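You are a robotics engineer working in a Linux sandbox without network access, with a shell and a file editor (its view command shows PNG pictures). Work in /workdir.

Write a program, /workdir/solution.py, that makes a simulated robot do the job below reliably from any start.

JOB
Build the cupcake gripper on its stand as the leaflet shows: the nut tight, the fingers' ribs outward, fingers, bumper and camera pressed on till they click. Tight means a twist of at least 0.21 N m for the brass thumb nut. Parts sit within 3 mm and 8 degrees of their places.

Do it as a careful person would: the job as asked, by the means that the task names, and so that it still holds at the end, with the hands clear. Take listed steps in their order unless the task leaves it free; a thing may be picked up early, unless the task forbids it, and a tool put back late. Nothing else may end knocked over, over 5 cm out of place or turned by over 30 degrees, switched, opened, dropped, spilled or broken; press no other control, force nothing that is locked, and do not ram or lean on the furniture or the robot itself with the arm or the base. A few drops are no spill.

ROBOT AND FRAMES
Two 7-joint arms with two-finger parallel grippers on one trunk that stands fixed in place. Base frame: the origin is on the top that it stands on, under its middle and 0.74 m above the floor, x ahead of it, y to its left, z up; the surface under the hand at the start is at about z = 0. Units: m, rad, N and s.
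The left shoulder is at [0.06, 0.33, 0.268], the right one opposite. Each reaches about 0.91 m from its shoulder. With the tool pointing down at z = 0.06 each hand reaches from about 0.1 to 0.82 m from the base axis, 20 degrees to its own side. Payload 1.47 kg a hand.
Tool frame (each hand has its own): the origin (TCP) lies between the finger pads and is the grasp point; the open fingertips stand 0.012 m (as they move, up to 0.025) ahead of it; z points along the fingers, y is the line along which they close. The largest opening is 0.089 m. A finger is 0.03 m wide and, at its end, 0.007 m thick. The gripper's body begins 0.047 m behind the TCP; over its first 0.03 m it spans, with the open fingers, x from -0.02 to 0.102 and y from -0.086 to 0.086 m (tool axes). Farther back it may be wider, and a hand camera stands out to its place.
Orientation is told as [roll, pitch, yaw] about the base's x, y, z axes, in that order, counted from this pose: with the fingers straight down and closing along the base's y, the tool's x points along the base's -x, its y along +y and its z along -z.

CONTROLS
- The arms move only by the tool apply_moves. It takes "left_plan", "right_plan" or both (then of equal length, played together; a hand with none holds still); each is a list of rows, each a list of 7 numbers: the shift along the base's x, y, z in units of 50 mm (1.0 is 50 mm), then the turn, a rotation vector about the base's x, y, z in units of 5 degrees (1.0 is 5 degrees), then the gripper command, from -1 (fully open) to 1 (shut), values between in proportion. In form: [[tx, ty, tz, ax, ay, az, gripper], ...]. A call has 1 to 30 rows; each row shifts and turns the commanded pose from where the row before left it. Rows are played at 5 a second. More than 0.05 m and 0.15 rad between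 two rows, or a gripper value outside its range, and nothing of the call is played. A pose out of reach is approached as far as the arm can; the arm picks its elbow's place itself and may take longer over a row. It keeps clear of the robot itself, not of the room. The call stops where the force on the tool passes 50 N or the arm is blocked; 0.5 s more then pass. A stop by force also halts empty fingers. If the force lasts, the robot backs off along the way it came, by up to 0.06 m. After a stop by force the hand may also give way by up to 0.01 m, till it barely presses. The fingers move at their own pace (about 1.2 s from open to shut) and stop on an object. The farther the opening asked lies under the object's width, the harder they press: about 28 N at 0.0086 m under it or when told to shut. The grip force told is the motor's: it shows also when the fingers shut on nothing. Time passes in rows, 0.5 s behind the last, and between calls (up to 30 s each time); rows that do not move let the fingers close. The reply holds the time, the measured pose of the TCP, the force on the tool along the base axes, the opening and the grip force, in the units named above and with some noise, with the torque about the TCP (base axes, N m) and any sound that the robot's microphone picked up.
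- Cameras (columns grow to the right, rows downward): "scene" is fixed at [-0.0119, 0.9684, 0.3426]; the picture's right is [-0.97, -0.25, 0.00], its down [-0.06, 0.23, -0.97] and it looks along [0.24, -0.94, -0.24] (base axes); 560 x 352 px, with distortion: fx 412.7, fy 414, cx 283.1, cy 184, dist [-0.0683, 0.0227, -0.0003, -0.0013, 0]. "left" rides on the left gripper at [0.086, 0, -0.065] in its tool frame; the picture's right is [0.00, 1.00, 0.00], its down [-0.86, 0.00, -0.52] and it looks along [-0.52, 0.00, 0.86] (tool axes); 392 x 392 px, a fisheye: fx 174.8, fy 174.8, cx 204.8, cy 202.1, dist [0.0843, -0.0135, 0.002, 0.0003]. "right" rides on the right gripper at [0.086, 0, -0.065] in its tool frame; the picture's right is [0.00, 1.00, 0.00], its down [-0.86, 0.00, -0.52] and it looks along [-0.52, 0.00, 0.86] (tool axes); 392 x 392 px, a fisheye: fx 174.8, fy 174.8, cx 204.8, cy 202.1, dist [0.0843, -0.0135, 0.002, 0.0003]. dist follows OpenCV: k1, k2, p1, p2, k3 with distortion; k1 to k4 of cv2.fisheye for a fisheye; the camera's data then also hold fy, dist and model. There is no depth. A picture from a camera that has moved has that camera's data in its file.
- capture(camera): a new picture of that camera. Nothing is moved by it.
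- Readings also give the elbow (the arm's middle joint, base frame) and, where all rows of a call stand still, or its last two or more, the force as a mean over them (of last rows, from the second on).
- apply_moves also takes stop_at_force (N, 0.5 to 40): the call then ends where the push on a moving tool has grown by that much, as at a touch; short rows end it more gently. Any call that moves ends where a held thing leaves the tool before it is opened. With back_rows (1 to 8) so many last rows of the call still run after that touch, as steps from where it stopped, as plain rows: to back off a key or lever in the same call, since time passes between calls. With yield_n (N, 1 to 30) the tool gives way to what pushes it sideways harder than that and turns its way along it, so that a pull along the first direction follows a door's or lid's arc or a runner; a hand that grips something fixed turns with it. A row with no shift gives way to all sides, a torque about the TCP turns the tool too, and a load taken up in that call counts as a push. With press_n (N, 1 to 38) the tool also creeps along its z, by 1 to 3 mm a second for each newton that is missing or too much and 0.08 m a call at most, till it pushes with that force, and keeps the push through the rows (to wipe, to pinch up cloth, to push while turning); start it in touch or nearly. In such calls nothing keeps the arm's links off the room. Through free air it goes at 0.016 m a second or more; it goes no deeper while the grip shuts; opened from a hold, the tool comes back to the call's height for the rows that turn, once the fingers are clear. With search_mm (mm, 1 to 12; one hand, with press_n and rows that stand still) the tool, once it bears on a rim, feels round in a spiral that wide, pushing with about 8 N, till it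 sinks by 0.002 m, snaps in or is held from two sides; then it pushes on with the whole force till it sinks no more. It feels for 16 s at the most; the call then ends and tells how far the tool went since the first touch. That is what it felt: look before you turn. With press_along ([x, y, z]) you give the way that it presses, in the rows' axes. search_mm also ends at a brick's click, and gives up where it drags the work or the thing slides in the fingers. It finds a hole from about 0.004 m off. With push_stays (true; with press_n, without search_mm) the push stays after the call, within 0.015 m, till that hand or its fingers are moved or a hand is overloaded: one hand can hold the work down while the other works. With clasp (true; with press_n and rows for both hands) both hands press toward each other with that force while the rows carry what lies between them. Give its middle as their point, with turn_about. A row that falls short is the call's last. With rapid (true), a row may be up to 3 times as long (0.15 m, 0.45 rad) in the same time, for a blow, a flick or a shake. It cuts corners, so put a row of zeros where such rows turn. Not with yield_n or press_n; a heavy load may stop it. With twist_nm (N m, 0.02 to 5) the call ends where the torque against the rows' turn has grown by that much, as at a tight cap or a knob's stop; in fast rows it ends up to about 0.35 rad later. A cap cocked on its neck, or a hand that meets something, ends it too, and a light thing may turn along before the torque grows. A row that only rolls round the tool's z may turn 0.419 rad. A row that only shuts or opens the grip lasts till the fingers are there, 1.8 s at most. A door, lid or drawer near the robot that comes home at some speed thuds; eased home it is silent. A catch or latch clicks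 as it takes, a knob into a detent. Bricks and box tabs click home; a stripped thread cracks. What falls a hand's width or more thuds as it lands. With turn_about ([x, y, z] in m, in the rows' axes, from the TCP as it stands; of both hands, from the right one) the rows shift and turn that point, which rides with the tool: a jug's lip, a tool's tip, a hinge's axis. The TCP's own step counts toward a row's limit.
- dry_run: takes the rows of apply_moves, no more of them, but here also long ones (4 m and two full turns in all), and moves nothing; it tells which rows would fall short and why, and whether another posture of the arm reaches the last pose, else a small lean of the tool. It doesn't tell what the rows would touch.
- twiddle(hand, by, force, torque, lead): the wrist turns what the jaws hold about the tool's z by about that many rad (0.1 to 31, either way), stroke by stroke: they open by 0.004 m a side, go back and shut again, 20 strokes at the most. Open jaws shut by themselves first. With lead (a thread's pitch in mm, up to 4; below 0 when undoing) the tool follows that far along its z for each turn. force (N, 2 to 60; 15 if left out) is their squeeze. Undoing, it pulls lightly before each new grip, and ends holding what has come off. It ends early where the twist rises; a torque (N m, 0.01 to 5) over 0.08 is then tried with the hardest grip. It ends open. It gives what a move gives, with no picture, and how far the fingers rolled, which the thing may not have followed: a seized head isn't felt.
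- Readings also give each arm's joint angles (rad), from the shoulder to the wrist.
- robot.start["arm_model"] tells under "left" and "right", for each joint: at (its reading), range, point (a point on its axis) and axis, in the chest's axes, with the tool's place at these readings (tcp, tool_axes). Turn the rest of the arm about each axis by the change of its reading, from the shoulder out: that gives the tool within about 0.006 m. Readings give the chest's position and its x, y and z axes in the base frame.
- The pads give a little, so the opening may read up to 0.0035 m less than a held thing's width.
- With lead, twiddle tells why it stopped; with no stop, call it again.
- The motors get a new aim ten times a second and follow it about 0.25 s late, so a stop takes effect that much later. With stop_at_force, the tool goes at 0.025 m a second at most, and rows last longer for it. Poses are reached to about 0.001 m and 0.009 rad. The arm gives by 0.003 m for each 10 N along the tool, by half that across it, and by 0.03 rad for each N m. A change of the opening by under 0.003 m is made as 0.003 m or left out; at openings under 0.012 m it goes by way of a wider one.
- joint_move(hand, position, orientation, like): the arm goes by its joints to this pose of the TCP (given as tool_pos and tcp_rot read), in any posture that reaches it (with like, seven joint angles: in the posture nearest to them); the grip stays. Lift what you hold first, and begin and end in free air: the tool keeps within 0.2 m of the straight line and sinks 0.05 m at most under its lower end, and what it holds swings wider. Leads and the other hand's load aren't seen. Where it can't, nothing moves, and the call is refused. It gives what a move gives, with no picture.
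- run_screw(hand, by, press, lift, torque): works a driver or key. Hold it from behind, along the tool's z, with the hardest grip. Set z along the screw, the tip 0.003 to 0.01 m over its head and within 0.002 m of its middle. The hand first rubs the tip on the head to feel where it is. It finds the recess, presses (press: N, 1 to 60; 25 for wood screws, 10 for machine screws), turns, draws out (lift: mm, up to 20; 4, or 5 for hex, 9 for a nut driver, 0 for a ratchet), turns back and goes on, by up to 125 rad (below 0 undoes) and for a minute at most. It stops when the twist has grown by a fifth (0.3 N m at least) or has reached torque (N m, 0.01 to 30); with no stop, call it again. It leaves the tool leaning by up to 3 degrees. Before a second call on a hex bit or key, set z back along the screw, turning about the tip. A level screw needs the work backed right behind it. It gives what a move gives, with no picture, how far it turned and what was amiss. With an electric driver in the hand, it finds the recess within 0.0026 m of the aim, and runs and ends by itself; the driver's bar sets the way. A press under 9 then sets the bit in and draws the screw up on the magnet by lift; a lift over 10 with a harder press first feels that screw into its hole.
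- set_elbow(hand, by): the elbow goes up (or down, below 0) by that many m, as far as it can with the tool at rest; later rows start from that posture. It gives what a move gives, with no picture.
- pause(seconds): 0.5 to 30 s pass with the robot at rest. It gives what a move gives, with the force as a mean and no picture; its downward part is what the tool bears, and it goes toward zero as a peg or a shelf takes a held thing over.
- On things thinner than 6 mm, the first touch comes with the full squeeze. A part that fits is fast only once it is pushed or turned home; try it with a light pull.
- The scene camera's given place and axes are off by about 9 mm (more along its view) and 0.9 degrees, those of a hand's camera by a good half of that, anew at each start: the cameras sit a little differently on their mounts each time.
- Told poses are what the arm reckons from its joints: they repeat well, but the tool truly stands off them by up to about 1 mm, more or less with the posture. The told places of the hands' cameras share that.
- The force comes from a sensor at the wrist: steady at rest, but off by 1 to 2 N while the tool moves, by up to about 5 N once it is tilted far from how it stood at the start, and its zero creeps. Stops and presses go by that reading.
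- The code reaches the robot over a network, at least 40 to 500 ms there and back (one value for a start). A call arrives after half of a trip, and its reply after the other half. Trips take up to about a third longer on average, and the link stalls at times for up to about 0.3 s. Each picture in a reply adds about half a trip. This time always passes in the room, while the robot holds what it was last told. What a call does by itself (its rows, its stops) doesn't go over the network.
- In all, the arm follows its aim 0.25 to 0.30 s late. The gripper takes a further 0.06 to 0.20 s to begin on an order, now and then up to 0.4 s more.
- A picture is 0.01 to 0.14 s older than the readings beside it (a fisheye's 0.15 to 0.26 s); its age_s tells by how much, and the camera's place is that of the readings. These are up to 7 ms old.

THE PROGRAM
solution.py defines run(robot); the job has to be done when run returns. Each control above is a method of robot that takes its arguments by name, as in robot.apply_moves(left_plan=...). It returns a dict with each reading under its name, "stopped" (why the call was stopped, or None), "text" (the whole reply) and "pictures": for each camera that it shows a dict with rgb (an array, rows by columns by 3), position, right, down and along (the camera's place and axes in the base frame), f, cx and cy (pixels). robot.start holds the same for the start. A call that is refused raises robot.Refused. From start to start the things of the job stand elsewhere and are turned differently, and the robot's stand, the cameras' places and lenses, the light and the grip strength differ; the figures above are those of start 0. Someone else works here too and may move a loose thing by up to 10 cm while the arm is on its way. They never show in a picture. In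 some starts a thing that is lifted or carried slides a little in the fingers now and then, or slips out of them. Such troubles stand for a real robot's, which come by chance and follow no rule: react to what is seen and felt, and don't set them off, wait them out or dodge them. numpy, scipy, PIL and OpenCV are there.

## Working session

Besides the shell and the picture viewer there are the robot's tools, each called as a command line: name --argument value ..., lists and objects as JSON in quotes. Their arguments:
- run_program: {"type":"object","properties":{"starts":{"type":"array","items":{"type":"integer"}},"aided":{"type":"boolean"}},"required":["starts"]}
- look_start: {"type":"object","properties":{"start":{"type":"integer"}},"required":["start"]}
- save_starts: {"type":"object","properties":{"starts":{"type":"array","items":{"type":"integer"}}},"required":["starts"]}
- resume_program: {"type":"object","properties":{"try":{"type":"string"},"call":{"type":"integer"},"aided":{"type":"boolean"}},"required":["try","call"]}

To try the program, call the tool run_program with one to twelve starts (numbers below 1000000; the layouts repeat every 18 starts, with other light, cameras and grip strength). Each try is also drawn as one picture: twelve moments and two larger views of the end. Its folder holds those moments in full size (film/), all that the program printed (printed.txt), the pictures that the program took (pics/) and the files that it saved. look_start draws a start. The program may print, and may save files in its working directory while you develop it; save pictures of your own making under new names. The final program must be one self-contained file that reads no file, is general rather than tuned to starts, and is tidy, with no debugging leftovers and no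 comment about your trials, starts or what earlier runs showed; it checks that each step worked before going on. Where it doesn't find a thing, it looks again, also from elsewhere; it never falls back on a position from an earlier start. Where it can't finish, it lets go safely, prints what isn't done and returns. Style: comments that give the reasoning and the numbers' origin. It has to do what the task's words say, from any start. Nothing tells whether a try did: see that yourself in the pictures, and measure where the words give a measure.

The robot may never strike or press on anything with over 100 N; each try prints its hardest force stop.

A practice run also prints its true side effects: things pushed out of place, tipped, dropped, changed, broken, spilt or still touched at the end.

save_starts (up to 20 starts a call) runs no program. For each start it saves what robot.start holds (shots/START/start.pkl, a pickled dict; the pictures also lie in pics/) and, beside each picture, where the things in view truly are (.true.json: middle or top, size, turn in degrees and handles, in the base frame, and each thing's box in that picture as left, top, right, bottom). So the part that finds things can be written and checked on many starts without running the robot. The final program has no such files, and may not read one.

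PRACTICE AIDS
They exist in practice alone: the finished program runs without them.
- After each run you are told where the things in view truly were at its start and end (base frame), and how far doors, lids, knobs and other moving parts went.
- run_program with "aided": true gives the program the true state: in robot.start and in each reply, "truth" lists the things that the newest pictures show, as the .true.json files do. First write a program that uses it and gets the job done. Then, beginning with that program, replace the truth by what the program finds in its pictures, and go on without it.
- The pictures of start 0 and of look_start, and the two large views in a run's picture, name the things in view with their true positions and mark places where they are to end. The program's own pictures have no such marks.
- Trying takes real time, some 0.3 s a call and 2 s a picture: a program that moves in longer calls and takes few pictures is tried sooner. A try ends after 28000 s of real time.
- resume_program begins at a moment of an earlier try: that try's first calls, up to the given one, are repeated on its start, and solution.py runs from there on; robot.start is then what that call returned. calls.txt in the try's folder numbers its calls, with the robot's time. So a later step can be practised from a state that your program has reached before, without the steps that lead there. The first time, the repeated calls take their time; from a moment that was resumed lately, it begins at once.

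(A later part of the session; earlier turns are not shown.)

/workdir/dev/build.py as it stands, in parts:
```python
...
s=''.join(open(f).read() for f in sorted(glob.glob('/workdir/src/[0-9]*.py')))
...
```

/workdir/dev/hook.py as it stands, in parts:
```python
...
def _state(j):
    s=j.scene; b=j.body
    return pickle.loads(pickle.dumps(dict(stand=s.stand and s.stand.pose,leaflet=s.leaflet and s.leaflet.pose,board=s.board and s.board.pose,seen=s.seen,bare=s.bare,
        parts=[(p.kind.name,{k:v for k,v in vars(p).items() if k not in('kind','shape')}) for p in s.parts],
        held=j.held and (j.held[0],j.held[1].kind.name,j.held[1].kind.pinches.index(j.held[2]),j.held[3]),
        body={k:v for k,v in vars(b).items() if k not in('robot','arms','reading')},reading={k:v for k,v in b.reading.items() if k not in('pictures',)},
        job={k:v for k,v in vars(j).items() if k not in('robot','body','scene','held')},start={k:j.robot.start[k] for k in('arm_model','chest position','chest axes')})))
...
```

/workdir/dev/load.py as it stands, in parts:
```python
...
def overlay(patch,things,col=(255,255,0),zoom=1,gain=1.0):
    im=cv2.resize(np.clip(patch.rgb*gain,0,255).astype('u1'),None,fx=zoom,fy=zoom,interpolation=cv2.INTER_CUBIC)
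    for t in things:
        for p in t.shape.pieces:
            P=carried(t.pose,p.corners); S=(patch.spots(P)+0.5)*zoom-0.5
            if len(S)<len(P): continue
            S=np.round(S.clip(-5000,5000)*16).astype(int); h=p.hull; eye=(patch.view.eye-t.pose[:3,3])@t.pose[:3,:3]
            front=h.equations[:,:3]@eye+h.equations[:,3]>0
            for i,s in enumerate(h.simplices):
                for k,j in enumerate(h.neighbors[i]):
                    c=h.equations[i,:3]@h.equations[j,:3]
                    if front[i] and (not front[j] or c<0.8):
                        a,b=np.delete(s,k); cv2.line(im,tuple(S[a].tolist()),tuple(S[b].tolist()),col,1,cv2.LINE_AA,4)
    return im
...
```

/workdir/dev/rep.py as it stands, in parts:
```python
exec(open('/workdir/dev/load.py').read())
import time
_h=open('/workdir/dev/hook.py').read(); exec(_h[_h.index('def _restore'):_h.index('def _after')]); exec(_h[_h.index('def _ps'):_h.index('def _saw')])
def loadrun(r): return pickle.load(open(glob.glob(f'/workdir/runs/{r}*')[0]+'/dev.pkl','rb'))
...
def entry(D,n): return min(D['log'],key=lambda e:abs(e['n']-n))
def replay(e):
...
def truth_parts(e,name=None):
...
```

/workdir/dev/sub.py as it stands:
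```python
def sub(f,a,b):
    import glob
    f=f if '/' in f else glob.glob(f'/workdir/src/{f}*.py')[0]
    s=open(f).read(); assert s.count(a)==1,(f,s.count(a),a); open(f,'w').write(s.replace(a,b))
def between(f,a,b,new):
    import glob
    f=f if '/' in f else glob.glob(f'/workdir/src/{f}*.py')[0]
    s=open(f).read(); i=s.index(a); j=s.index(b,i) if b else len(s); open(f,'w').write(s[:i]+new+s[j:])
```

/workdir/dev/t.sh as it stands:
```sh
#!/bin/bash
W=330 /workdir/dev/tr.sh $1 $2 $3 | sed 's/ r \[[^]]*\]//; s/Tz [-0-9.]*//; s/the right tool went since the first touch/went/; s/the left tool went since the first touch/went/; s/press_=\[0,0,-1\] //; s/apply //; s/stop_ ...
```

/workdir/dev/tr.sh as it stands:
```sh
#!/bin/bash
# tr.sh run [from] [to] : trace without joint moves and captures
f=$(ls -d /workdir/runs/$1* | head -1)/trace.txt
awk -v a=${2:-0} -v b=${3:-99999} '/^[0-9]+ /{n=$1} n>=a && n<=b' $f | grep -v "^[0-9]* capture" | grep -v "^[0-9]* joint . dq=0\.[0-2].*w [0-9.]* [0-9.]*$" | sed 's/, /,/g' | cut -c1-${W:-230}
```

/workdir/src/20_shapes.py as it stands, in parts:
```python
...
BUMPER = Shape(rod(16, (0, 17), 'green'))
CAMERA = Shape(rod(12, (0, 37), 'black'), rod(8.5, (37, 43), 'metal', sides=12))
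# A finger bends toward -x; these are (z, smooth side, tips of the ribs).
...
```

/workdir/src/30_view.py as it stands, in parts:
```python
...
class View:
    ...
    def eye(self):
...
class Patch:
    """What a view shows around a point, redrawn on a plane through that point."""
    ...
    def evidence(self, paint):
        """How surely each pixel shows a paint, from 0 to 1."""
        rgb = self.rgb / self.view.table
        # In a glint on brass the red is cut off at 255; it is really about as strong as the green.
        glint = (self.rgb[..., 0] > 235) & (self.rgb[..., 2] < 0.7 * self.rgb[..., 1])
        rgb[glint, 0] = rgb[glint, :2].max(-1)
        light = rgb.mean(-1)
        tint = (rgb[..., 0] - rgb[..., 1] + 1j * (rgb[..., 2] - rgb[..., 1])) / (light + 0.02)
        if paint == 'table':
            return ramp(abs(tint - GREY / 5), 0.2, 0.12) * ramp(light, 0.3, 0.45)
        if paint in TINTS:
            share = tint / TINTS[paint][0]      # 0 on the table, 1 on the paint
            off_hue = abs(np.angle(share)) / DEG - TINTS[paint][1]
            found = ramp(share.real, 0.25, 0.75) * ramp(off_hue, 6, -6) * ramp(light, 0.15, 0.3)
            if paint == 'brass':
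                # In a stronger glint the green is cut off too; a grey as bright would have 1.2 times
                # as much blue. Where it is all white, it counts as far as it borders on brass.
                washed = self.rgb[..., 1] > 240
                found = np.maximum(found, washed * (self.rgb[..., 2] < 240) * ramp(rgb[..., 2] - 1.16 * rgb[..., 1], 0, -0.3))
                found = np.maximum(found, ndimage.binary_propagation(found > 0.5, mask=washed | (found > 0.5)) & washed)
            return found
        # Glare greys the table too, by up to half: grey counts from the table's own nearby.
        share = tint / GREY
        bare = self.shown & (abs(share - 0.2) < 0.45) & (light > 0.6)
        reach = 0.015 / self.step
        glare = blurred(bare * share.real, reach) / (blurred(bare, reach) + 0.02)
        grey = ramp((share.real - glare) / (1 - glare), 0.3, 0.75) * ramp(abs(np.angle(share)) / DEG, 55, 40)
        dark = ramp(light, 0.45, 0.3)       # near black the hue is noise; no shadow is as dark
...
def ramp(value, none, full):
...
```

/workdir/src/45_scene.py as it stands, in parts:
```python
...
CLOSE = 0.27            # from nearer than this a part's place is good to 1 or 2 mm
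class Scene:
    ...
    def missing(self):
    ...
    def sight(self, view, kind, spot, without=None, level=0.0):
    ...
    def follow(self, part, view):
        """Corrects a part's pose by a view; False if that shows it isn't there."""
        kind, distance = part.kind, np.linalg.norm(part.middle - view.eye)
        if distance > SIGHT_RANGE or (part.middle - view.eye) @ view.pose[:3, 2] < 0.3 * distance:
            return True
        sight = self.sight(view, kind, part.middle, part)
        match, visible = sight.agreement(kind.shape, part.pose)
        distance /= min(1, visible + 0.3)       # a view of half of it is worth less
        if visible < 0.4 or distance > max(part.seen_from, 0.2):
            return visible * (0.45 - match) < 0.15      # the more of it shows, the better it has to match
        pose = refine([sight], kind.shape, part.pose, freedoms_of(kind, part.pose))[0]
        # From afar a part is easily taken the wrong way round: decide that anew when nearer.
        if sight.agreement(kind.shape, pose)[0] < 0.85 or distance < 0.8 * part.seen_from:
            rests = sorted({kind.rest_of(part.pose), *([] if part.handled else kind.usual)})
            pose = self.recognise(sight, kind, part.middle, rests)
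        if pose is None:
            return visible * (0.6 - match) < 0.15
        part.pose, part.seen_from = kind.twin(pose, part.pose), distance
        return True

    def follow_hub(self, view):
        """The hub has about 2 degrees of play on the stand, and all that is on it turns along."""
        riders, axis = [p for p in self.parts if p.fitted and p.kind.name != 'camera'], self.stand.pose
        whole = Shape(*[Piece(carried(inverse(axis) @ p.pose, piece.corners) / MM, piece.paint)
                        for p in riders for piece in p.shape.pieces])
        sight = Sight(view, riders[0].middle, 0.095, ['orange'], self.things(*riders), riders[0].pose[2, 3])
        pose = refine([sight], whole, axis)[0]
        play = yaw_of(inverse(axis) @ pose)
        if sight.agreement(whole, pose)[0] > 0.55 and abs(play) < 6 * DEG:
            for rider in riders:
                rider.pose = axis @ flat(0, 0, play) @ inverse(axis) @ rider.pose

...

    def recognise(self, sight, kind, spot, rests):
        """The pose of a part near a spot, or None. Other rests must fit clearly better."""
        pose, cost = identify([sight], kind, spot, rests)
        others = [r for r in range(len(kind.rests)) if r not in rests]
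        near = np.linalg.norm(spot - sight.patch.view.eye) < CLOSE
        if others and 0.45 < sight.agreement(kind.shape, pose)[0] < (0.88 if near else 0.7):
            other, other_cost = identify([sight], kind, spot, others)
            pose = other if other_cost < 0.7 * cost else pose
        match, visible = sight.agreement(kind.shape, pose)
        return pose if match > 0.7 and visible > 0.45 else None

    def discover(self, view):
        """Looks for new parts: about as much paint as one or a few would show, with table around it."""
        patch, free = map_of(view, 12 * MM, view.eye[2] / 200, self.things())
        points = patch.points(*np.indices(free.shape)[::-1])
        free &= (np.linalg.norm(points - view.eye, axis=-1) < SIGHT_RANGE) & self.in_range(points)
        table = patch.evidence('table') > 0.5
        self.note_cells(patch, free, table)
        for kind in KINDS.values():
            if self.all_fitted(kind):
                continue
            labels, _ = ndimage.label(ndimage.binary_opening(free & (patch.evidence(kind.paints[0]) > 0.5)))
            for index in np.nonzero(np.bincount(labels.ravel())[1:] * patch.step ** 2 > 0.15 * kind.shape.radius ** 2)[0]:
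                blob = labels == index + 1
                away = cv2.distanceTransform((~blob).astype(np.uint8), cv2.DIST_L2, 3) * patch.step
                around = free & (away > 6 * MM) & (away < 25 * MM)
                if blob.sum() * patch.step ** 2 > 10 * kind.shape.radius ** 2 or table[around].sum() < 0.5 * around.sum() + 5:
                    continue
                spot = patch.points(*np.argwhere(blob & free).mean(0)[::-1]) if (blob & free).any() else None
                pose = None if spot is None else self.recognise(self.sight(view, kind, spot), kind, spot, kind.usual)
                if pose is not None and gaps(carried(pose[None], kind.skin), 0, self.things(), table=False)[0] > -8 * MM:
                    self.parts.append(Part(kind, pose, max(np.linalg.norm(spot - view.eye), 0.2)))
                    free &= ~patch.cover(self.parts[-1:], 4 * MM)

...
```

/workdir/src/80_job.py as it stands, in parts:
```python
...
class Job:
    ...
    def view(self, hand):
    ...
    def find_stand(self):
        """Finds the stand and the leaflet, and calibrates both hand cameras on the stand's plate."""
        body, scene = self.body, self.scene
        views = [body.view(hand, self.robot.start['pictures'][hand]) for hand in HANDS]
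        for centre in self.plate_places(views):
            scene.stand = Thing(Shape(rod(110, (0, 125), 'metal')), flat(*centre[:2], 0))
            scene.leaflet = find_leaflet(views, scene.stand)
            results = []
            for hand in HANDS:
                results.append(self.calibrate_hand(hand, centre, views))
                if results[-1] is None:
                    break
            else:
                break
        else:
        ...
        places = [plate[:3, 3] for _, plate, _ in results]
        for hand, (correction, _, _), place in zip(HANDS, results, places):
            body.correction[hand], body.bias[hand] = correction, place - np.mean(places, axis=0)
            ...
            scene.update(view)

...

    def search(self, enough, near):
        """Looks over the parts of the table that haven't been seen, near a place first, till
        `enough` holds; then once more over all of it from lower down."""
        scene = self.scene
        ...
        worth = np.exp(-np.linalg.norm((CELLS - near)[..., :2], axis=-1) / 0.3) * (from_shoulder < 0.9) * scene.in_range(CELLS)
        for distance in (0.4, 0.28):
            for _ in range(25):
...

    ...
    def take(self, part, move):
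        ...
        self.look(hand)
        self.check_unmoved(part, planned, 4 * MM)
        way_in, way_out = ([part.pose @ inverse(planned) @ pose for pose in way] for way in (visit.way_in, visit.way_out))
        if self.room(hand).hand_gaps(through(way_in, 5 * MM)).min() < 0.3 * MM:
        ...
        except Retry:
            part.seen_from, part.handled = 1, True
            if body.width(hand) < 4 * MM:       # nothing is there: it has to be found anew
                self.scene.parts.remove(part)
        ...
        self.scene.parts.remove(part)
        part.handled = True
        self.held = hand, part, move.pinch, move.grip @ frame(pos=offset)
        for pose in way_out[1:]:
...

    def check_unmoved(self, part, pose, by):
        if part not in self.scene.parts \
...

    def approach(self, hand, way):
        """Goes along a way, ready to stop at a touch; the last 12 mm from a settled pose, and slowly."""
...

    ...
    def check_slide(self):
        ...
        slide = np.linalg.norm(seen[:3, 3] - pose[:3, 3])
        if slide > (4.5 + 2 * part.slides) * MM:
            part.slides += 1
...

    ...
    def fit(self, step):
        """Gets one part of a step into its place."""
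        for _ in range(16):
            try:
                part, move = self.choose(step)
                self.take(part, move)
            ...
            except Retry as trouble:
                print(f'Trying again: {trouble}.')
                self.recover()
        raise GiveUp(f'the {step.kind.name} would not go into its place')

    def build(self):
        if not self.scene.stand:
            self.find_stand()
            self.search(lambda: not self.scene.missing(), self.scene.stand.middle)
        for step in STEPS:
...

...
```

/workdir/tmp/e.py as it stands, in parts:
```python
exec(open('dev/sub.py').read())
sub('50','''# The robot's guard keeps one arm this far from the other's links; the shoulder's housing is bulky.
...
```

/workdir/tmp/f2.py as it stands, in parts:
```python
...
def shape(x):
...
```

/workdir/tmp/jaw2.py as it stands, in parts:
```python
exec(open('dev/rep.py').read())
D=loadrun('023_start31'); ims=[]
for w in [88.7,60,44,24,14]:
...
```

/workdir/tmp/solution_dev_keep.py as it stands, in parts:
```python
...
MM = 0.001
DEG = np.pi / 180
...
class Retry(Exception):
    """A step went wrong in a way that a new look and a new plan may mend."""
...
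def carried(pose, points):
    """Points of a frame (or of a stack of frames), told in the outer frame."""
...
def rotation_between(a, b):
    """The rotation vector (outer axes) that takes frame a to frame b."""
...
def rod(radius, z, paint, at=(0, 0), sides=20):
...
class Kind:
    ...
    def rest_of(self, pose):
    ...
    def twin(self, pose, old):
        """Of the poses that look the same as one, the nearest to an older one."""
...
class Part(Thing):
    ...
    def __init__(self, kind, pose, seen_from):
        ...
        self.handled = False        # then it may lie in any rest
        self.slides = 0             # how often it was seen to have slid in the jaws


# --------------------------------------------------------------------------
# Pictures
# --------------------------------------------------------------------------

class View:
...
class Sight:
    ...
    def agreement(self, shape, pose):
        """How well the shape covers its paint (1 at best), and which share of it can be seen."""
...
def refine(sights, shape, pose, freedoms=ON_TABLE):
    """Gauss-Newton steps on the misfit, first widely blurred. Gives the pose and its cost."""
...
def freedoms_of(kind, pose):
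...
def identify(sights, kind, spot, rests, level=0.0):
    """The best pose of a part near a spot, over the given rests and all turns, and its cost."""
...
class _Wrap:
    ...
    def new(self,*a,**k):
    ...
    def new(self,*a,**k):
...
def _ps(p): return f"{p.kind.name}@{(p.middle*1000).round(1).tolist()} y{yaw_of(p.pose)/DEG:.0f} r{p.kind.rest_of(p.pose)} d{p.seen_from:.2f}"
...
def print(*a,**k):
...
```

View /workdir/tmp/a.png

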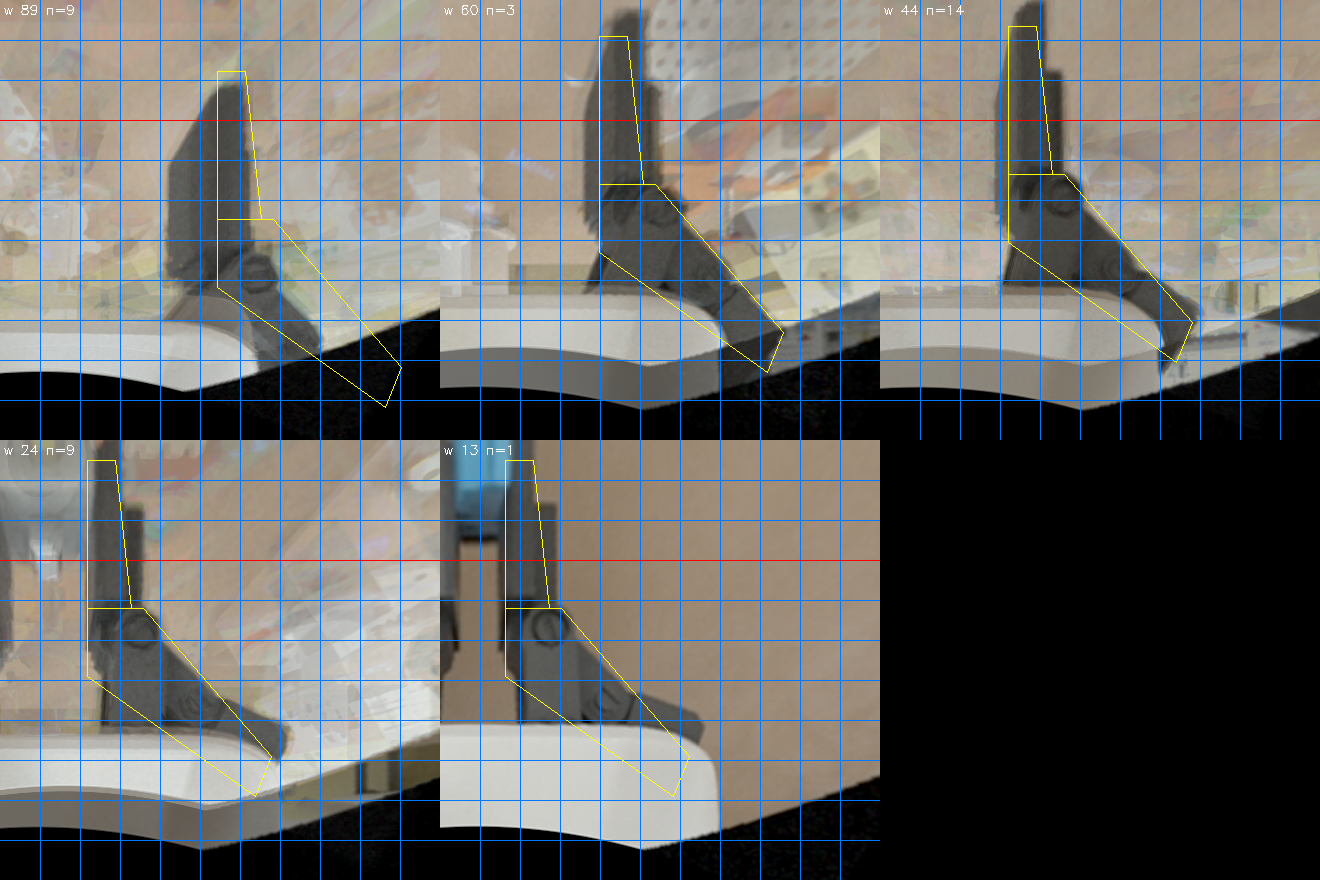

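```bash
cd /workdir && export OMP_NUM_THREADS=1 && cat > tmp/px.py <<'E'
exec(open('dev/rep.py').read())
for r,n,xy in (('023_start21',174,(424,-30)),('023_start31',251,(296,-234))):
    e=entry(loadrun(r),n); j,v=replay(e); P=Patch(v,np.array([*xy,16])*MM,0.014,9)
    print(v.table); 
    for row in (2,6): print(P.rgb[row].round().astype(int).tolist(), P.evidence('brass')[row].round(1))
E
python3 tmp/px.py; dev/t.sh 023_start30 470 500 | cut -c1-150; grep -n "^CHOSE" runs/023_start30/trace.txt | sed 's/.*CHOSE \([a-z]*\).*cpu/\1 /' | tr '\n' ' '; echo;  grep "^CHOSE" runs/023_start40/trace.txt | cut -c1-140 | tail -18
```

```text
[92.56911 76.88987 60.781  ]
[[176, 168, 111], [232, 237, 148], [232, 230, 132], [231, 225, 119], [229, 219, 110], [228, 209, 96], [228, 206, 92], [227, 205, 92], [130, 114, 43]] [0.  0.  0.  0.  0.3 0.9 1.  1.  1. ]
[[118, 105, 69], [233, 230, 135], [231, 224, 117], [229, 215, 107], [229, 210, 99], [225, 202, 88], [223, 198, 83], [227, 203, 93], [120, 103, 56]] [0.  0.  0.  0.5 0.8 1.  1.  1.  0.6]
[107.12463  87.00875  66.7412 ]
[[189, 155, 67], [223, 184, 65], [233, 198, 76], [241, 213, 95], [241, 223, 113], [242, 233, 131], [243, 238, 142], [243, 240, 154], [187, 173, 115]] [1.  1.  1.  1.  0.7 0.4 0.3 1.  0. ]
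[[111, 91, 59], [207, 174, 82], [235, 200, 82], [238, 210, 91], [241, 220, 105], [242, 229, 118], [243, 235, 135], [217, 202, 128], [105, 84, 56]] [0.  0.9 1.  1.  0.9 0.7 0.4 0.  0. ]
472 l s5 n=4 d=[-0.2,-1.3,-31.5] p [331.2,121.1,169.2] F [0.2,0.3,-0.4]  w 19.9 27.7
473 l s5 n=2 d=[0.5,0.7,0.1] p [331.7,121.1,170.1] F [0.1,0.1,-0.5]  w 19.9 28.2
474 l s5 n=2 d=[0.0,0.7,-0.8] p [331.8,122.3,168.8] F [0.1,0.2,-0.4]  w 19.9 28.4
    HELD finger@[331.5,122.3,152.0] y135 r0 d0.00 tilt1  truth[-1.5,1.7,2.0] yaw135.0 tilt0
476 l s4 n=9 d=[-0.1,-0.5,-17.5] p [332.3,120.8,152.4] F [0.9,-0.7,0.7]  w 19.9 27.7 stopped in row 9: FORCE
477 l press_=25 n=6 p [333.0,120.1,151.1] F [-8.0,5.2,24.5]  w 19.9 27.2 heard: snap
478 l n=3 p [332.9,120.0,151.3] F [0.2,0.2,0.0]  w 36.0 0.0
479 l n=5 d=[0.0,0.0,60.0] p [332.4,120.8,200.6] F [0.3,0.2,-0.2]  w 36.0 0.1
INSPECT True finger@[331.6,122.1,135.5] y135 r0 d0.16 [0.97 0.82]  truth[-0.6,-0.1,0.5] yaw135.0 tilt0 hub hub@[361.4,92.0,73.5] y45 r0 d0.16  truth[-
STATE 480 finger
CHOSE finger@[209.8,-72.8,11.2] y28 r2 d0.16 left pinch1 lean26 open44 cost0.0/2.3 final=False goal[221.3,237.7,0.0] cpu326
484 l n=3 p [218.2,-83.7,87.7] F [0.6,-0.5,-0.5]  w 43.9 0.1
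    ~ finger@[209.3,-73.2,11.2] y28 r2 d0.15 by 0.8  truth[-0.3,-0.8,-0.2] yaw28.0 tilt92
486 l s5 n=5 d=[-9.9,18.3,-43.1] p [208.7,-65.0,44.9] F [0.4,-0.5,-0.5]  w 43.9 0.1
487 l s5 n=2 d=[-0.4,-0.4,-0.3] p [208.5,-65.1,44.2] F [0.5,-0.5,-0.5]  w 43.9 0.1
488 l s5 n=5 d=[-2.6,4.3,-10.4] p [205.2,-61.3,34.1] F [0.4,-0.5,-0.6]  w 43.9 0.0
489 l s5 n=2 d=[0.7,0.5,-0.3] p [205.8,-60.6,33.5] F [0.4,-0.2,-0.8]  w 43.9 0.0
490 l n=3 p [206.0,-60.7,33.5] F [0.5,-0.4,-0.6]  w 0.0 22.9
491 l n=3 p [206.0,-60.6,33.5] F [0.5,-0.4,-0.6]  w 43.9 0.1
492 l n=6 d=[12.1,-23.3,54.3] p [218.4,-83.9,88.3] F [0.3,-0.4,-0.8]  w 43.9 0.1
    + new finger@[194.3,-127.3,11.2] y23 r2 d0.20  truth[-0.3,0.3,-0.2] yaw23.0 tilt92
PRINT Trying again: the jaws shut to 0.0 mm on the finger.
STATE 493 finger
CHOSE finger@[194.3,-127.3,11.2] y23 r2 d0.20 left pinch1 lean26 open44 cost0.0/2.3 final=False goal[221.3,237.7,0.0] cpu328
    ~ camera@[199.4,-230.5,12.0] y71 r1 d0.10 by 11.0  truth[0.6,0.5,-0.0] yaw80.0 tilt90
    ~ finger@[194.3,-127.2,11.2] y23 r2 d0.15 by 0.1  truth[-0.3,0.2,-0.2] yaw23.0 tilt92
496 l s5 n=5 d=[-8.5,19.4,-43.2] p [193.7,-119.2,44.4] F [0.7,-0.4,-0.6]  w 43.9 0.1
497 l s5 n=5 d=[-1.9,4.6,-10.6] p [192.2,-114.1,34.3] F [0.7,-0.7,-0.5]  w 43.9 0.1
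498 l s5 n=2 d=[-0.4,-0.5,-0.5] p [191.2,-114.6,33.7] F [0.8,-0.4,-0.5]  w 43.9 0.0
499 l s5 n=2 d=[0.6,0.0,0.1] p [192.2,-115.4,33.5] F [0.4,-0.5,-0.7]  w 43.9 0.1
500 l n=3 p [192.3,-115.7,34.1] F [0.2,-0.3,1.8]  w 18.0 28.0
hub 296 mount 301 mount 303 mount 305 mount 306 disc 309 nut 314 bumper 318 finger 320 finger 322 finger 324 finger 326 finger 328 finger 333 finger 339 finger 341 finger 349 finger 362 camera 364 camera 368 
CHOSE mount@[399.6, 119.0, 19.0] y-179 r0 d0.17 left pinch0 lean0 open44 cost0.4/0.5 final=True goal[294.9, -79.6, 68.0] cpu142
CHOSE mount@[125.1, -98.9, 19.0] y-177 r0 d0.17 left pinch0 lean0 open44 cost0.4/0.5 final=True goal[339.7, -125.0, 68.0] cpu144
CHOSE mount@[171.5, 145.5, 19.0] y-104 r0 d0.20 right pinch0 lean0 open44 cost0.0/0.6 final=True goal[384.9, -81.2, 68.0] cpu146
CHOSE disc@[230.1, -234.8, 4.5] y0 r0 d0.18 left pinch8 lean0 open76 cost0.0/0.5 final=True goal[339.9, -80.0, 96.5] cpu149
CHOSE nut@[298.9, -232.0, 8.0] y0 r0 d0.17 left pinch7 lean0 open49 cost0.0/0.0 final=True goal[339.9, -80.0, 103.0] cpu153
CHOSE bumper@[513.5, -436.9, 8.5] y0 r0 d0.19 right pinch0 lean0 open52 cost0.2/0.0 final=True goal[339.9, -80.0, 114.0] cpu157
CHOSE finger@[473.9, -327.4, 11.2] y35 r2 d0.21 right pinch1 lean26 open44 cost0.3/2.5 final=False goal[162.6, -180.0, 0.0] cpu159
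CHOSE finger@[160.3, -180.8, 38.5] y2 r0 d0.15 left pinch0 lean0 open40 cost0.1/0.1 final=True goal[384.9, -81.0, 97.0] cpu164
CHOSE finger@[209.7, -378.3, 11.2] y107 r2 d0.19 right pinch1 lean26 open44 cost2.2/2.3 final=False goal[237.7, -281.3, 0.0] cpu166
CHOSE finger@[238.2, -280.5, 38.5] y-148 r0 d0.15 left pinch0 lean0 open40 cost0.2/0.1 final=True goal[338.9, -125.0, 97.0] cpu169
CHOSE finger@[416.0, -474.2, 11.2] y-86 r2 d0.23 right pinch1 lean26 open44 cost3.3/2.2 final=False goal[237.7, -281.3, 0.0] cpu171
CHOSE finger@[238.0, -280.6, 38.5] y-149 r0 d0.15 left pinch0 lean0 open40 cost0.2/0.1 final=True goal[294.9, -79.2, 97.0] cpu174
CHOSE finger@[212.0, -474.4, 11.2] y-153 r2 d0.19 right pinch1 lean0 open44 cost3.4/0.4 final=False goal[434.7, 136.9, 12.3] cpu176
CHOSE finger@[400.1, 119.4, 11.2] y-60 r2 d0.17 left pinch1 lean26 open44 cost1.0/1.7 final=False goal[401.3, 177.7, 0.0] cpu178
CHOSE finger@[400.2, 178.1, 38.5] y-58 r0 d0.16 right pinch0 lean0 open40 cost0.2/0.1 final=True goal[340.7, -35.1, 97.0] cpu179
CHOSE camera@[374.2, -364.8, 12.0] y134 r1 d0.17 left pinch0 lean45 open44 cost1.9/0.8 final=False goal[340.0, -300.0, 0.0] cpu181
CHOSE camera@[376.9, -362.2, 12.0] y134 r1 d0.18 left pinch0 lean45 open44 cost1.9/0.8 final=False goal[340.0, -300.0, 0.0] cpu183
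CHOSE camera@[337.0, -302.1, 21.5] y-150 r0 d0.18 left pinch11 lean16 open44 cost0.3/0.2 final=True goal[283.2, -136.5, 40.0] cpu186
```

```bash
cd /workdir && grep "STAND\|STATE\|update\|new\|lost\|PRINT" runs/023_start30/trace.txt | awk '/STATE/{c++} c<2' | cut -c1-130 | head -40; echo; grep "STAND\|STATE\|update\|new\|lost\|PRINT" runs/023_start40/trace.txt | awk '/STATE/{c++} c<3' | cut -c1-110 | head -50
```

```text
    + new hub@[496.3, 157.9, 7.5] y12 r0 d0.31  truth[-1.3, 0.1, 0.5] yaw102.0 tilt0
    + new mount@[283.2, 30.2, 19.0] y-124 r0 d0.24  truth[-1.2, 0.8, 0.0] yaw-127.0 tilt0
    + new nut@[232.7, 245.2, 8.0] y0 r0 d0.32  truth[-0.7, 0.8, -0.0] yaw-56.0 tilt0
    + new bumper@[217.4, 105.8, 8.5] y0 r0 d0.26  truth[-1.4, 1.2, 0.5] yaw-168.0 tilt0
    + new finger@[330.8, -26.4, 11.2] y-159 r2 d0.24  truth[-0.8, -0.6, -0.2] yaw-158.0 tilt92
    + new finger@[210.7, -73.6, 11.2] y28 r2 d0.28  truth[-1.7, -0.4, -0.2] yaw28.0 tilt92
    + new mount@[375.4, 330.5, 19.0] y-100 r0 d0.39  truth[-1.4, -2.5, 0.0] yaw-97.0 tilt0
    + new disc@[297.7, 174.3, 4.5] y0 r0 d0.25  truth[-0.7, 0.7, 0.5] yaw33.0 tilt0
    + new finger@[24.9, 187.9, 11.2] y107 r2 d0.40  truth[-2.9, 0.1, -0.2] yaw106.0 tilt92
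    + new mount@[490.3, 488.8, 19.0] y-141 r0 d0.45  truth[-0.3, -0.8, 0.0] yaw-155.0 tilt0
    + new camera@[202.5, -229.0, 12.0] y73 r1 d0.43  truth[-2.5, -1.0, -0.0] yaw80.0 tilt90
    + new nut@[113.5, 546.4, 8.0] y0 r0 d0.47  truth[118.5, -300.4, -0.0] yaw-56.0 tilt0
    + new camera@[46.2, -143.8, 12.0] y-136 r1 d0.50  truth[153.8, -86.2, -0.0] yaw80.0 tilt90
    - lost nut@[113.5, 546.4, 8.0] y0 r0 d0.47
    + new mount@[691.3, 240.9, 19.0] y169 r0 d0.59  truth[0.7, 1.1, -0.0] yaw170.0 tilt0
STAND [361.4  92. ] 180.0 bias [-0.1  0.5  0. ] corr [[0.7, -0.3, 4.6], [0.8, 6.1, 8.2]] leaflet [ 0.485 -0.031] board [0.463 0.32
    + new nut@[-49.8, 334.3, 8.0] y0 r0 d0.40  truth[281.8, -88.3, -0.0] yaw-56.0 tilt0
    - lost nut@[-49.8, 334.3, 8.0] y0 r0 d0.40
    + new camera@[283.8, 690.1, 12.0] y29 r1 d0.48  truth[-83.8, -920.1, -0.0] yaw80.0 tilt90
    + new camera@[246.9, 645.7, 12.0] y33 r1 d0.45  truth[-46.9, -875.7, -0.0] yaw80.0 tilt90
    + new camera@[-118.3, 287.3, 12.0] y-126 r1 d0.49  truth[318.3, -517.3, -0.0] yaw80.0 tilt90
    - lost camera@[283.8, 690.1, 12.0] y29 r1 d0.48
    - lost camera@[246.9, 645.7, 12.0] y33 r1 d0.45
    + new mount@[649.2, 383.2, 19.0] y-169 r0 d0.57  truth[42.8, -141.2, -0.0] yaw170.0 tilt0
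    - lost camera@[-118.3, 287.3, 12.0] y-126 r1 d0.49
    + new mount@[-144.7, 437.3, 19.0] y15 r0 d0.39  truth[518.7, -109.3, 0.0] yaw-97.0 tilt0
    + new camera@[-229.7, 160.7, 12.0] y75 r1 d0.42  truth[429.7, -390.7, -0.0] yaw80.0 tilt90
    - lost camera@[-229.7, 160.7, 12.0] y75 r1 d0.42
    - lost mount@[649.2, 383.2, 19.0] y-169 r0 d0.57
    + new mount@[219.2, 417.3, 19.0] y111 r0 d0.59  truth[154.8, -89.3, -0.0] yaw-97.0 tilt0
    - lost mount@[219.2, 417.3, 19.0] y111 r0 d0.59
    - lost mount@[-144.7, 437.3, 19.0] y15 r0 d0.39
    + new camera@[-54.9, 369.7, 12.0] y-44 r1 d0.53  truth[254.9, -599.7, -0.0] yaw80.0 tilt90
    - lost camera@[-54.9, 369.7, 12.0] y-44 r1 d0.53
    + new mount@[-136.8, 496.3, 19.0] y90 r0 d0.39  truth[510.8, -168.3, -0.0] yaw-97.0 tilt0
    + new camera@[126.0, 556.8, 12.0] y65 r1 d0.53  truth[74.0, -786.8, -0.0] yaw80.0 tilt90
    + new camera@[-213.5, 197.1, 12.0] y-61 r1 d0.44  truth[413.5, -427.1, -0.0] yaw80.0 tilt90
    + new mount@[51.7, -203.0, 19.0] y57 r0 d0.42  truth[230.3, 234.0, -0.0] yaw-127.0 tilt0
    - lost camera@[-213.5, 197.1, 12.0] y-61 r1 d0.44
    - lost mount@[51.7, -203.0, 19.0] y57 r0 d0.42

    + new mount@[438.3, -51.8, 19.0] y138 r0 d0.30  truth[0.7, -0.2, 0.0] yaw137.0 tilt0
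    + new mount@[124.8, -99.6, 19.0] y-178 r0 d0.26  truth[0.2, 0.6, 0.0] yaw-177.0 tilt0
    + new mount@[250.2, -140.7, 19.0] y117 r0 d0.25  truth[-0.2, 1.7, 0.0] yaw116.0 tilt0
    + new disc@[229.2, -235.1, 4.5] y0 r0 d0.30  truth[0.8, 0.1, 0.5] yaw85.0 tilt0
    + new nut@[298.1, -231.6, 8.0] y0 r0 d0.31  truth[0.9, -0.4, -0.0] yaw50.0 tilt0
    + new camera@[459.6, -308.0, 12.0] y-58 r1 d0.41  truth[-82.6, -54.0, -0.0] yaw138.0 tilt90
    + new mount@[172.0, 145.3, 19.0] y-100 r0 d0.44  truth[0.0, 0.7, 0.0] yaw-104.0 tilt0
    + new bumper@[511.6, -434.2, 8.5] y0 r0 d0.42  truth[1.4, -2.8, 0.5] yaw-125.0 tilt0
    + new finger@[211.2, -377.4, 11.2] y106 r2 d0.42  truth[-1.2, -1.6, -0.2] yaw107.0 tilt92
    + new camera@[376.1, -360.1, 12.0] y134 r1 d0.36  truth[0.9, -1.9, -0.0] yaw138.0 tilt90
    + new hub@[400.4, 193.8, 7.5] y45 r0 d0.40  truth[0.6, 0.2, 0.5] yaw-44.0 tilt0
    + new finger@[211.3, -475.2, 11.2] y-153 r2 d0.38  truth[0.7, 0.2, -0.2] yaw-153.0 tilt92
    + new finger@[413.5, -474.7, 11.2] y-87 r2 d0.40  truth[2.5, 0.7, -0.2] yaw-86.0 tilt92
STAND [339.9 -80. ] -135.1 bias [ 0.4 -0.3  0. ] corr [[0.5, -5.1, -3.7], [-1.1, 1.2, 8.4]] leaflet [ 0.515 -0
    + new mount@[254.8, -173.0, 19.0] y98 r0 d0.56  truth[-4.8, 34.0, -0.0] yaw116.0 tilt0
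    + new mount@[260.8, -268.3, 19.0] y47 r0 d0.54  truth[-10.8, 129.3, -0.0] yaw116.0 tilt0
    - lost mount@[260.8, -268.3, 19.0] y47 r0 d0.54
    + new mount@[20.5, 262.0, 19.0] y-52 r0 d0.39  truth[151.5, -116.0, 0.0] yaw-104.0 tilt0
    + new mount@[-116.7, 134.3, 19.0] y-76 r0 d0.45  truth[288.7, 11.7, -0.0] yaw-104.0 tilt0
    + new mount@[-61.4, 11.2, 19.0] y32 r0 d0.51  truth[186.4, -110.2, -0.0] yaw-177.0 tilt0
    - lost mount@[254.8, -173.0, 19.0] y98 r0 d0.56
    - lost mount@[20.5, 262.0, 19.0] y-52 r0 d0.39
    - lost mount@[-116.7, 134.3, 19.0] y-76 r0 d0.45
    + new mount@[-292.1, 5.6, 19.0] y-70 r0 d0.43  truth[417.1, -104.6, -0.0] yaw-177.0 tilt0
    + new camera@[-120.1, -60.6, 12.0] y91 r1 d0.53  truth[497.1, -301.4, -0.0] yaw138.0 tilt90
    + new mount@[198.3, 333.4, 19.0] y-106 r0 d0.59  truth[-26.3, -187.4, -0.0] yaw-104.0 tilt0
    - lost mount@[198.3, 333.4, 19.0] y-106 r0 d0.59
    + new mount@[284.1, -529.9, 19.0] y-87 r0 d0.58  truth[-34.1, 390.9, -0.0] yaw116.0 tilt0
    - lost mount@[-61.4, 11.2, 19.0] y32 r0 d0.51
    - lost mount@[-292.1, 5.6, 19.0] y-70 r0 d0.43
    + new mount@[133.1, 120.5, 19.0] y-81 r0 d0.57  truth[38.9, 25.5, -0.0] yaw-104.0 tilt0
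    + new mount@[113.7, 79.3, 19.0] y116 r0 d0.55  truth[58.3, 66.7, -0.0] yaw-104.0 tilt0
    + new camera@[-122.9, -100.4, 12.0] y-87 r1 d0.58  truth[499.9, -261.6, -0.0] yaw138.0 tilt90
    + new nut@[740.1, 406.7, 8.0] y0 r0 d0.45  truth[-441.1, -638.7, -0.0] yaw50.0 tilt0
    - lost mount@[284.1, -529.9, 19.0] y-87 r0 d0.58
    + new mount@[-109.2, 190.7, 19.0] y-80 r0 d0.46  truth[234.2, -289.7, -0.0] yaw-177.0 tilt0
    + new mount@[-70.2, 13.8, 19.0] y-58 r0 d0.56  truth[195.2, -112.8, -0.0] yaw-177.0 tilt0
    - lost camera@[-120.1, -60.6, 12.0] y91 r1 d0.53
    + new camera@[-121.1, 19.8, 12.0] y82 r1 d0.52  truth[498.1, -381.8, 0.0] yaw138.0 tilt90
    - lost mount@[133.1, 120.5, 19.0] y-81 r0 d0.57
    - lost mount@[113.7, 79.3, 19.0] y116 r0 d0.55
    - lost mount@[-109.2, 190.7, 19.0] y-80 r0 d0.46
    - lost camera@[-136.0, -14.5, 12.0] y-165 r1 d0.44
    - lost camera@[-121.1, 19.8, 12.0] y82 r1 d0.52
    + new mount@[252.2, -173.3, 19.0] y-24 r0 d0.45  truth[-2.2, 34.3, -0.0] yaw116.0 tilt0
    + new mount@[261.0, -305.4, 19.0] y36 r0 d0.48  truth[-11.0, 166.4, -0.0] yaw116.0 tilt0
    - lost mount@[-70.2, 13.8, 19.0] y-58 r0 d0.56
    - lost mount@[252.2, -173.3, 19.0] y-24 r0 d0.45
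    + new mount@[247.6, 33.1, 19.0] y5 r0 d0.43  truth[-75.6, 112.9, -0.0] yaw-104.0 tilt0
    - lost mount@[247.6, 33.1, 19.0] y5 r0 d0.43
```

```bash
cd /workdir && export OMP_NUM_THREADS=1 && mkdir -p bak && cp -r src bak/src_023 && python3 - <<'E'
exec(open('dev/sub.py').read())
between('45',"        pose = refine([sight], kind.shape, part.pose, freedoms_of(kind, part.pose))[0]\n","    def follow_hub",'''        pose = refine([sight], kind.shape, part.pose, freedoms_of(kind, part.pose))[0]
        fits = sight.agreement(kind.shape, pose)[0] > 0.88
        if match < 0.6 or (fits and part.apart(pose) > 4 * MM):     # it has been moved
            part.sights = []
        # One picture can mislead: from afar, end-on, in shade or with a glint. So which way round
        # the part lies is decided anew, together with the best near picture so far.
        sights = [sight] + part.sights
        if not fits or distance < 0.8 * part.seen_from:
            pose = self.recognise(sights, kind, part.middle, [kind.rest_of(part.pose)] if part.handled else kind.usual)
        if pose is None:
            return visible * (0.6 - match) < 0.15
        part.pose, part.seen_from = kind.twin(pose, part.pose), distance
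        if distance < CLOSE:
            part.sights = [max(sights, key=lambda s: s.agreement(kind.shape, pose)[0])]
        return True

''')
between('45',"    def recognise(","    def discover",'''    def recognise(self, sights, kind, spot, rests):
        """The pose of a part near a spot, or None; the first picture is the newest.
        Rests other than those given must fit clearly better."""
        pose, cost = identify(sights, kind, spot, rests)
        others = [r for r in range(len(kind.rests)) if r not in rests]
        near = np.linalg.norm(spot - sights[0].patch.view.eye) < CLOSE
        if others and 0.45 < sights[0].agreement(kind.shape, pose)[0] < (0.88 if near else 0.7):
            other, other_cost = identify(sights, kind, spot, others)
            pose = other if other_cost < 0.7 * cost else pose
        match, visible = sights[0].agreement(kind.shape, pose)
        return pose if match > 0.7 and visible > 0.45 else None

''')
sub('45','self.recognise(self.sight(view, kind, spot), kind','self.recognise([self.sight(view, kind, spot)], kind')
sub('45','''        table = patch.evidence('table') > 0.5
''','''        table, blue = (patch.evidence(paint) > 0.5 for paint in ('table', 'blue'))
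''')
sub('45','''                    continue
                spot = patch''','''                    continue
                if kind.name == 'camera' and (free & blue)[away < 6 * MM].sum() > 0.1 * blob.sum():     # a finger's foot
                    continue
                spot = patch''')
sub('25','''        self.slides = 0             # how often it was seen to have slid in the jaws
''','''        self.slides = 0             # how often it was seen to have slid in the jaws
        self.sights = []            # the best near picture of it where it lies, if there is one

    def apart(self, pose):
        """How far a corner of it would move at most, if it took another pose."""
        return np.linalg.norm(carried(self.pose, self.shape.corners) - carried(pose, self.shape.corners), axis=1).max()
''')
between('80',"    def check_unmoved","    def approach","")
sub('80','''        self.check_unmoved(part, planned, 4 * MM)
''','''        if part not in self.scene.parts or part.apart(planned) > 4 * MM:
            raise Retry(f'the {part.kind.name} is not where it was')
''')
sub('80','''            part.seen_from, part.handled = 1, True
''','''            part.seen_from, part.handled, part.sights = 1, True, []
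''')
sub('80','''        part.handled = True
        self.held''','''        part.handled, part.sights = True, []
        self.held''')
sub('80','''        if slide > (4.5 + 2 * part.slides) * MM:''','''        if slide > (4.5 + 2 * part.slides) * MM and sight.agreement(part.shape, seen)[0] > 0.7:''')
sub('20',"rod(8.5, (37, 43), 'metal', sides=12))","rod(8.5, (37, 42.8), 'metal', sides=12),\n               rod(6, (42.8, 43), 'black', sides=12))       # body, lens ring, glass")
sub('30',"(self.rgb[..., 0] > 235) & (self.rgb[..., 2] < 0.7","(self.rgb[..., 0] > 220) & (self.rgb[..., 2] < 0.7")
sub('30',"the red is cut off at 255;","the red is cut off (at 230 to 255);")
sub('30','''                washed = self.rgb[..., 1] > 240
                found = np.maximum(found, washed * (self.rgb[..., 2] < 240) * ramp(rgb[..., 2] - 1.16 * rgb[..., 1], 0, -0.3))
''','''                red, green, blue = self.rgb.transpose(2, 0, 1)
                washed = green > np.maximum(215, 0.94 * red)
                found = np.maximum(found, washed * (blue < 0.93 * green) * ramp(rgb[..., 2] - 1.16 * rgb[..., 1], 0, -0.3))
''')
sub('80','''    def search(self, enough, near):
        """Looks over the parts of the table that haven't been seen, near a place first, till
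        `enough` holds; then once more over all of it from lower down."""''','''    def search(self, enough, near, distances=(0.4, 0.28)):
        """Looks over the parts of the table that haven't been seen, near a place first, till
        `enough` holds; then once more over all of it from lower down."""''')
sub('80',"for distance in (0.4, 0.28):","for distance in distances:")
sub('80',"self.search(lambda: not self.scene.missing(), self.scene.stand.middle)","self.search(lambda: not self.scene.missing(), self.scene.stand.middle, [0.4])")
sub('80','''        for _ in range(16):
            try:
                part, move''','''        troubles = 0
        for _ in range(20):
            move = None
            try:
                part, move''')
sub('80','''                print(f'Trying again: {trouble}.')
''','''                print(f'Trying again: {trouble}.')
                troubles += 1
                if move and troubles > 2:       # by now the grip itself may be what brings it about
                    self.failed.append((move.take.hand, move.take.tool))
''')
sub('/workdir/dev/hook.py',"if k not in('kind','shape')","if k not in('kind','shape','sights')")
E
cat dev/load.py; cat dev/build.py
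cat > dev/replaytest.py <<'E'
# sequential replay of logged looks through follow(): errors of close fits vs truth
exec(open('/workdir/dev/rep.py').read())
import collections
def terr(p,truth):
    T=[t for t in truth or [] if 'leaf' not in t['name'] and 'board' not in t['name'] and 'tray' not in t['name'] and t['name'].endswith(p.kind.name)]
    if not T: return None
    t=min(T,key=lambda t:np.linalg.norm(t['centre']-p.middle)); return t
E
```

```text
import glob,sys,pickle,json
sys.path.insert(0,'/workdir/dev')
for f in sorted(glob.glob('/workdir/src/[0-9]*.py')): exec(compile(open(f).read(),f,'exec'))
from view import grid,wr
def overlay(patch,things,col=(255,255,0),zoom=1,gain=1.0):
    im=cv2.resize(np.clip(patch.rgb*gain,0,255).astype('u1'),None,fx=zoom,fy=zoom,interpolation=cv2.INTER_CUBIC)
    for t in things:
        for p in t.shape.pieces:
            P=carried(t.pose,p.corners); S=(patch.spots(P)+0.5)*zoom-0.5
            if len(S)<len(P): continue
            S=np.round(S.clip(-5000,5000)*16).astype(int); h=p.hull; eye=(patch.view.eye-t.pose[:3,3])@t.pose[:3,:3]
            front=h.equations[:,:3]@eye+h.equations[:,3]>0
            for i,s in enumerate(h.simplices):
                for k,j in enumerate(h.neighbors[i]):
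                    c=h.equations[i,:3]@h.equations[j,:3]
                    if front[i] and (not front[j] or c<0.8):
                        a,b=np.delete(s,k); cv2.line(im,tuple(S[a].tolist()),tuple(S[b].tolist()),col,1,cv2.LINE_AA,4)
    return im
def toolpose(r,h): return frame(Rotation.from_euler('xyz',r[h+'_tcp_rot']).as_matrix()@np.diag([-1.,1,-1]),r[h+'_tool_pos'])
def truepose(t):
    k=[k for n,k in KINDS.items() if t['name'].endswith(n) or (n=='hub' and 'hub' in t['name'])][0]; c=np.array(t['centre']); a=t['yaw']*DEG
    if k.name=='finger' and t['tilt']>45:
        A=np.array([np.cos(a),np.sin(a),0]); B=np.cross(EZ,A); R=np.c_[A,EZ,-B]; return k,frame(R,c+0.0025*A+0.039*B+[0,0,0.001])
    if k.name=='camera' and t['tilt']>45:
        A=np.array([np.cos(a),np.sin(a),0]); return k,frame(np.c_[-EZ,np.cross(EZ,A),A],c-0.0215*A)
    P=flat(c[0],c[1],a,t['foot_top_z'][0])
    if k.name=='mount': P=P@frame(pos=(0.003,0,0))
    if k.name=='finger': P=P@frame(pos=(0.0025,0,0))
    return k,P
import glob,sys
a=sys.argv[1:]
s=''.join(open(f).read() for f in sorted(glob.glob('/workdir/src/[0-9]*.py')))
if 'final' not in a:
    res=[x[7:].split(':') for x in a if x.startswith('resume=')]; stop=[x[5:] for x in a if x.startswith('stop=')]
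    s+=f"\n\nRESUME={(res[0][0],int(res[0][1])) if res else None!r}\nSTOP={stop[0] if stop else None!r}\n"+open('/workdir/dev/hook.py').read()
    for x in a:
        if x.startswith('extra='): s+=open(x[6:]).read()
compile(s,'solution.py','exec'); open('/workdir/solution.py','w').write(s); print(len(s.splitlines()),'lines')
```

```bash
cd /workdir && export OMP_NUM_THREADS=1 && python3 - <<'E'
exec(open('dev/sub.py').read())
sub('20',"rod(8.5, (37, 42.8), 'metal', sides=12)","rod(8.5, (37, 43), 'metal', sides=12)")
sub('/workdir/dev/load.py',"glob.glob('/workdir/src/[0-9]*.py')","glob.glob(__import__('os').environ.get('SRC','/workdir/src')+'/[0-9]*.py')")
E
cat > dev/replaytest.py <<'E'
exec(open('/workdir/dev/rep.py').read())
import collections
res=collections.defaultdict(list)
for run in sys.argv[1:]:
    D=loadrun(run); mem=[]
    for e in D['log']:
        st=e['state']
        if st['stand'] is None or st['held'] or not e['truth'] or np.allclose(st['body']['correction']['left'],np.eye(4)): continue
        j,v=replay(e); TP=truth_parts(e); new=[]
        for p in [p for p in j.scene.parts if not p.fitted]:
            T=[t for t in TP if t.kind is p.kind and np.linalg.norm(t.middle-p.middle)<0.05]
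            if not T: continue
            t=T[0]; old=[m for m in mem if m[0] is p.kind and np.linalg.norm(m[1]-t.middle)<0.002]
            if old: p.sights=old[0][2]; p.pose=old[0][3]
            d=np.linalg.norm(p.middle-v.eye); was=p.pose
            if d<0.3:
                ok=j.scene.follow(p,v)
                if d<0.22 and (was is not p.pose or not ok):
                    err=np.linalg.norm(p.middle-t.middle)*1000
                    up=abs(p.pose[2,2])>0.7; tup=abs(t.pose[2,2])>0.7
                    ang=0 if p.kind.period==0 else np.linalg.norm(rotation_between(p.kind.twin(p.pose,t.pose),t.pose))/DEG
                    res[p.kind.name].append(err)
                    if err>4 or up!=tup or ang>10 or not ok: print(run,e['n'],_ps(p),'err %.1f ang %.0f'%(err,ang),ok)
            new.append((p.kind,t.middle,getattr(p,'sights',[]),p.pose))
        mem=new+[m for m in mem if not any(m[0] is n[0] and np.linalg.norm(m[1]-n[1])<0.002 for n in new)][:30]
for k,v in res.items(): print(k,len(v),np.percentile(v,[50,90,99]).round(1))
E
R="023_start18 023_start21 023_start29 023_start31 023_start33 023_start34 023_start35 023_start50 023_start41 020_start19 020_start22 020_start27"
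(SRC=/workdir/bak/src_023 timeout 560 python3 dev/replaytest.py $R > tmp/old.txt 2>&1 &) ; timeout 560 python3 dev/replaytest.py $R > tmp/new.txt 2>&1; sleep 5; echo OLD; grep -v "start3[45]" tmp/old.txt | cut -c1-110; echo NEW; cut -c1-110 tmp/new.txt
```

```text
OLD
023_start21 174 nut@[418.8, -32.2, 14.6] y-66 r1 d0.16 err 8.7 ang 0 True
023_start21 186 nut@[419.0, -30.3, 14.6] y-80 r1 d0.16 err 8.3 ang 0 True
023_start21 189 nut@[419.5, -28.4, 14.6] y-104 r1 d0.16 err 8.1 ang 0 True
023_start21 194 nut@[430.3, -28.4, 14.6] y102 r1 d0.18 err 9.3 ang 0 True
023_start29 93 mount@[220.4, -256.1, 19.0] y-91 r0 d0.17 err 5.3 ang 1 True
023_start29 95 mount@[221.0, -255.7, 19.0] y-92 r0 d0.17 err 5.9 ang 0 True
023_start31 251 nut@[303.3, -235.1, 14.6] y-70 r1 d0.18 err 9.9 ang 0 True
023_start31 385 camera@[234.4, -3.2, 12.0] y-95 r1 d0.22 err 6.9 ang 0 True
023_start31 495 finger@[338.8, -240.4, 38.5] y125 r0 d0.18 err 1.1 ang 66 True
Traceback (most recent call last):
  File "/workdir/dev/replaytest.py", line 9, in <module>
    j,v=replay(e); TP=truth_parts(e); new=[]
                      ~~~~~~~~~~~^^^
  File "<string>", line 21, in truth_parts
  File "<string>", line 21, in truepose
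IndexError: list index out of range
NEW
023_start18 578 finger@[338.8, -161.2, 38.5] y-131 r0 d0.16 err 0.5 ang 11 True
023_start29 93 mount@[220.4, -256.1, 19.0] y-91 r0 d0.17 err 5.3 ang 1 True
023_start29 95 mount@[220.8, -256.7, 19.0] y-92 r0 d0.17 err 4.9 ang 0 True
023_start31 385 camera@[234.3, -3.1, 12.0] y-95 r1 d0.22 err 6.7 ang 0 True
Traceback (most recent call last):
  File "/workdir/dev/replaytest.py", line 9, in <module>
    j,v=replay(e); TP=truth_parts(e); new=[]
                      ~~~~~~~~~~~^^^
  File "<string>", line 21, in truth_parts
  File "<string>", line 21, in truepose
IndexError: list index out of range
```

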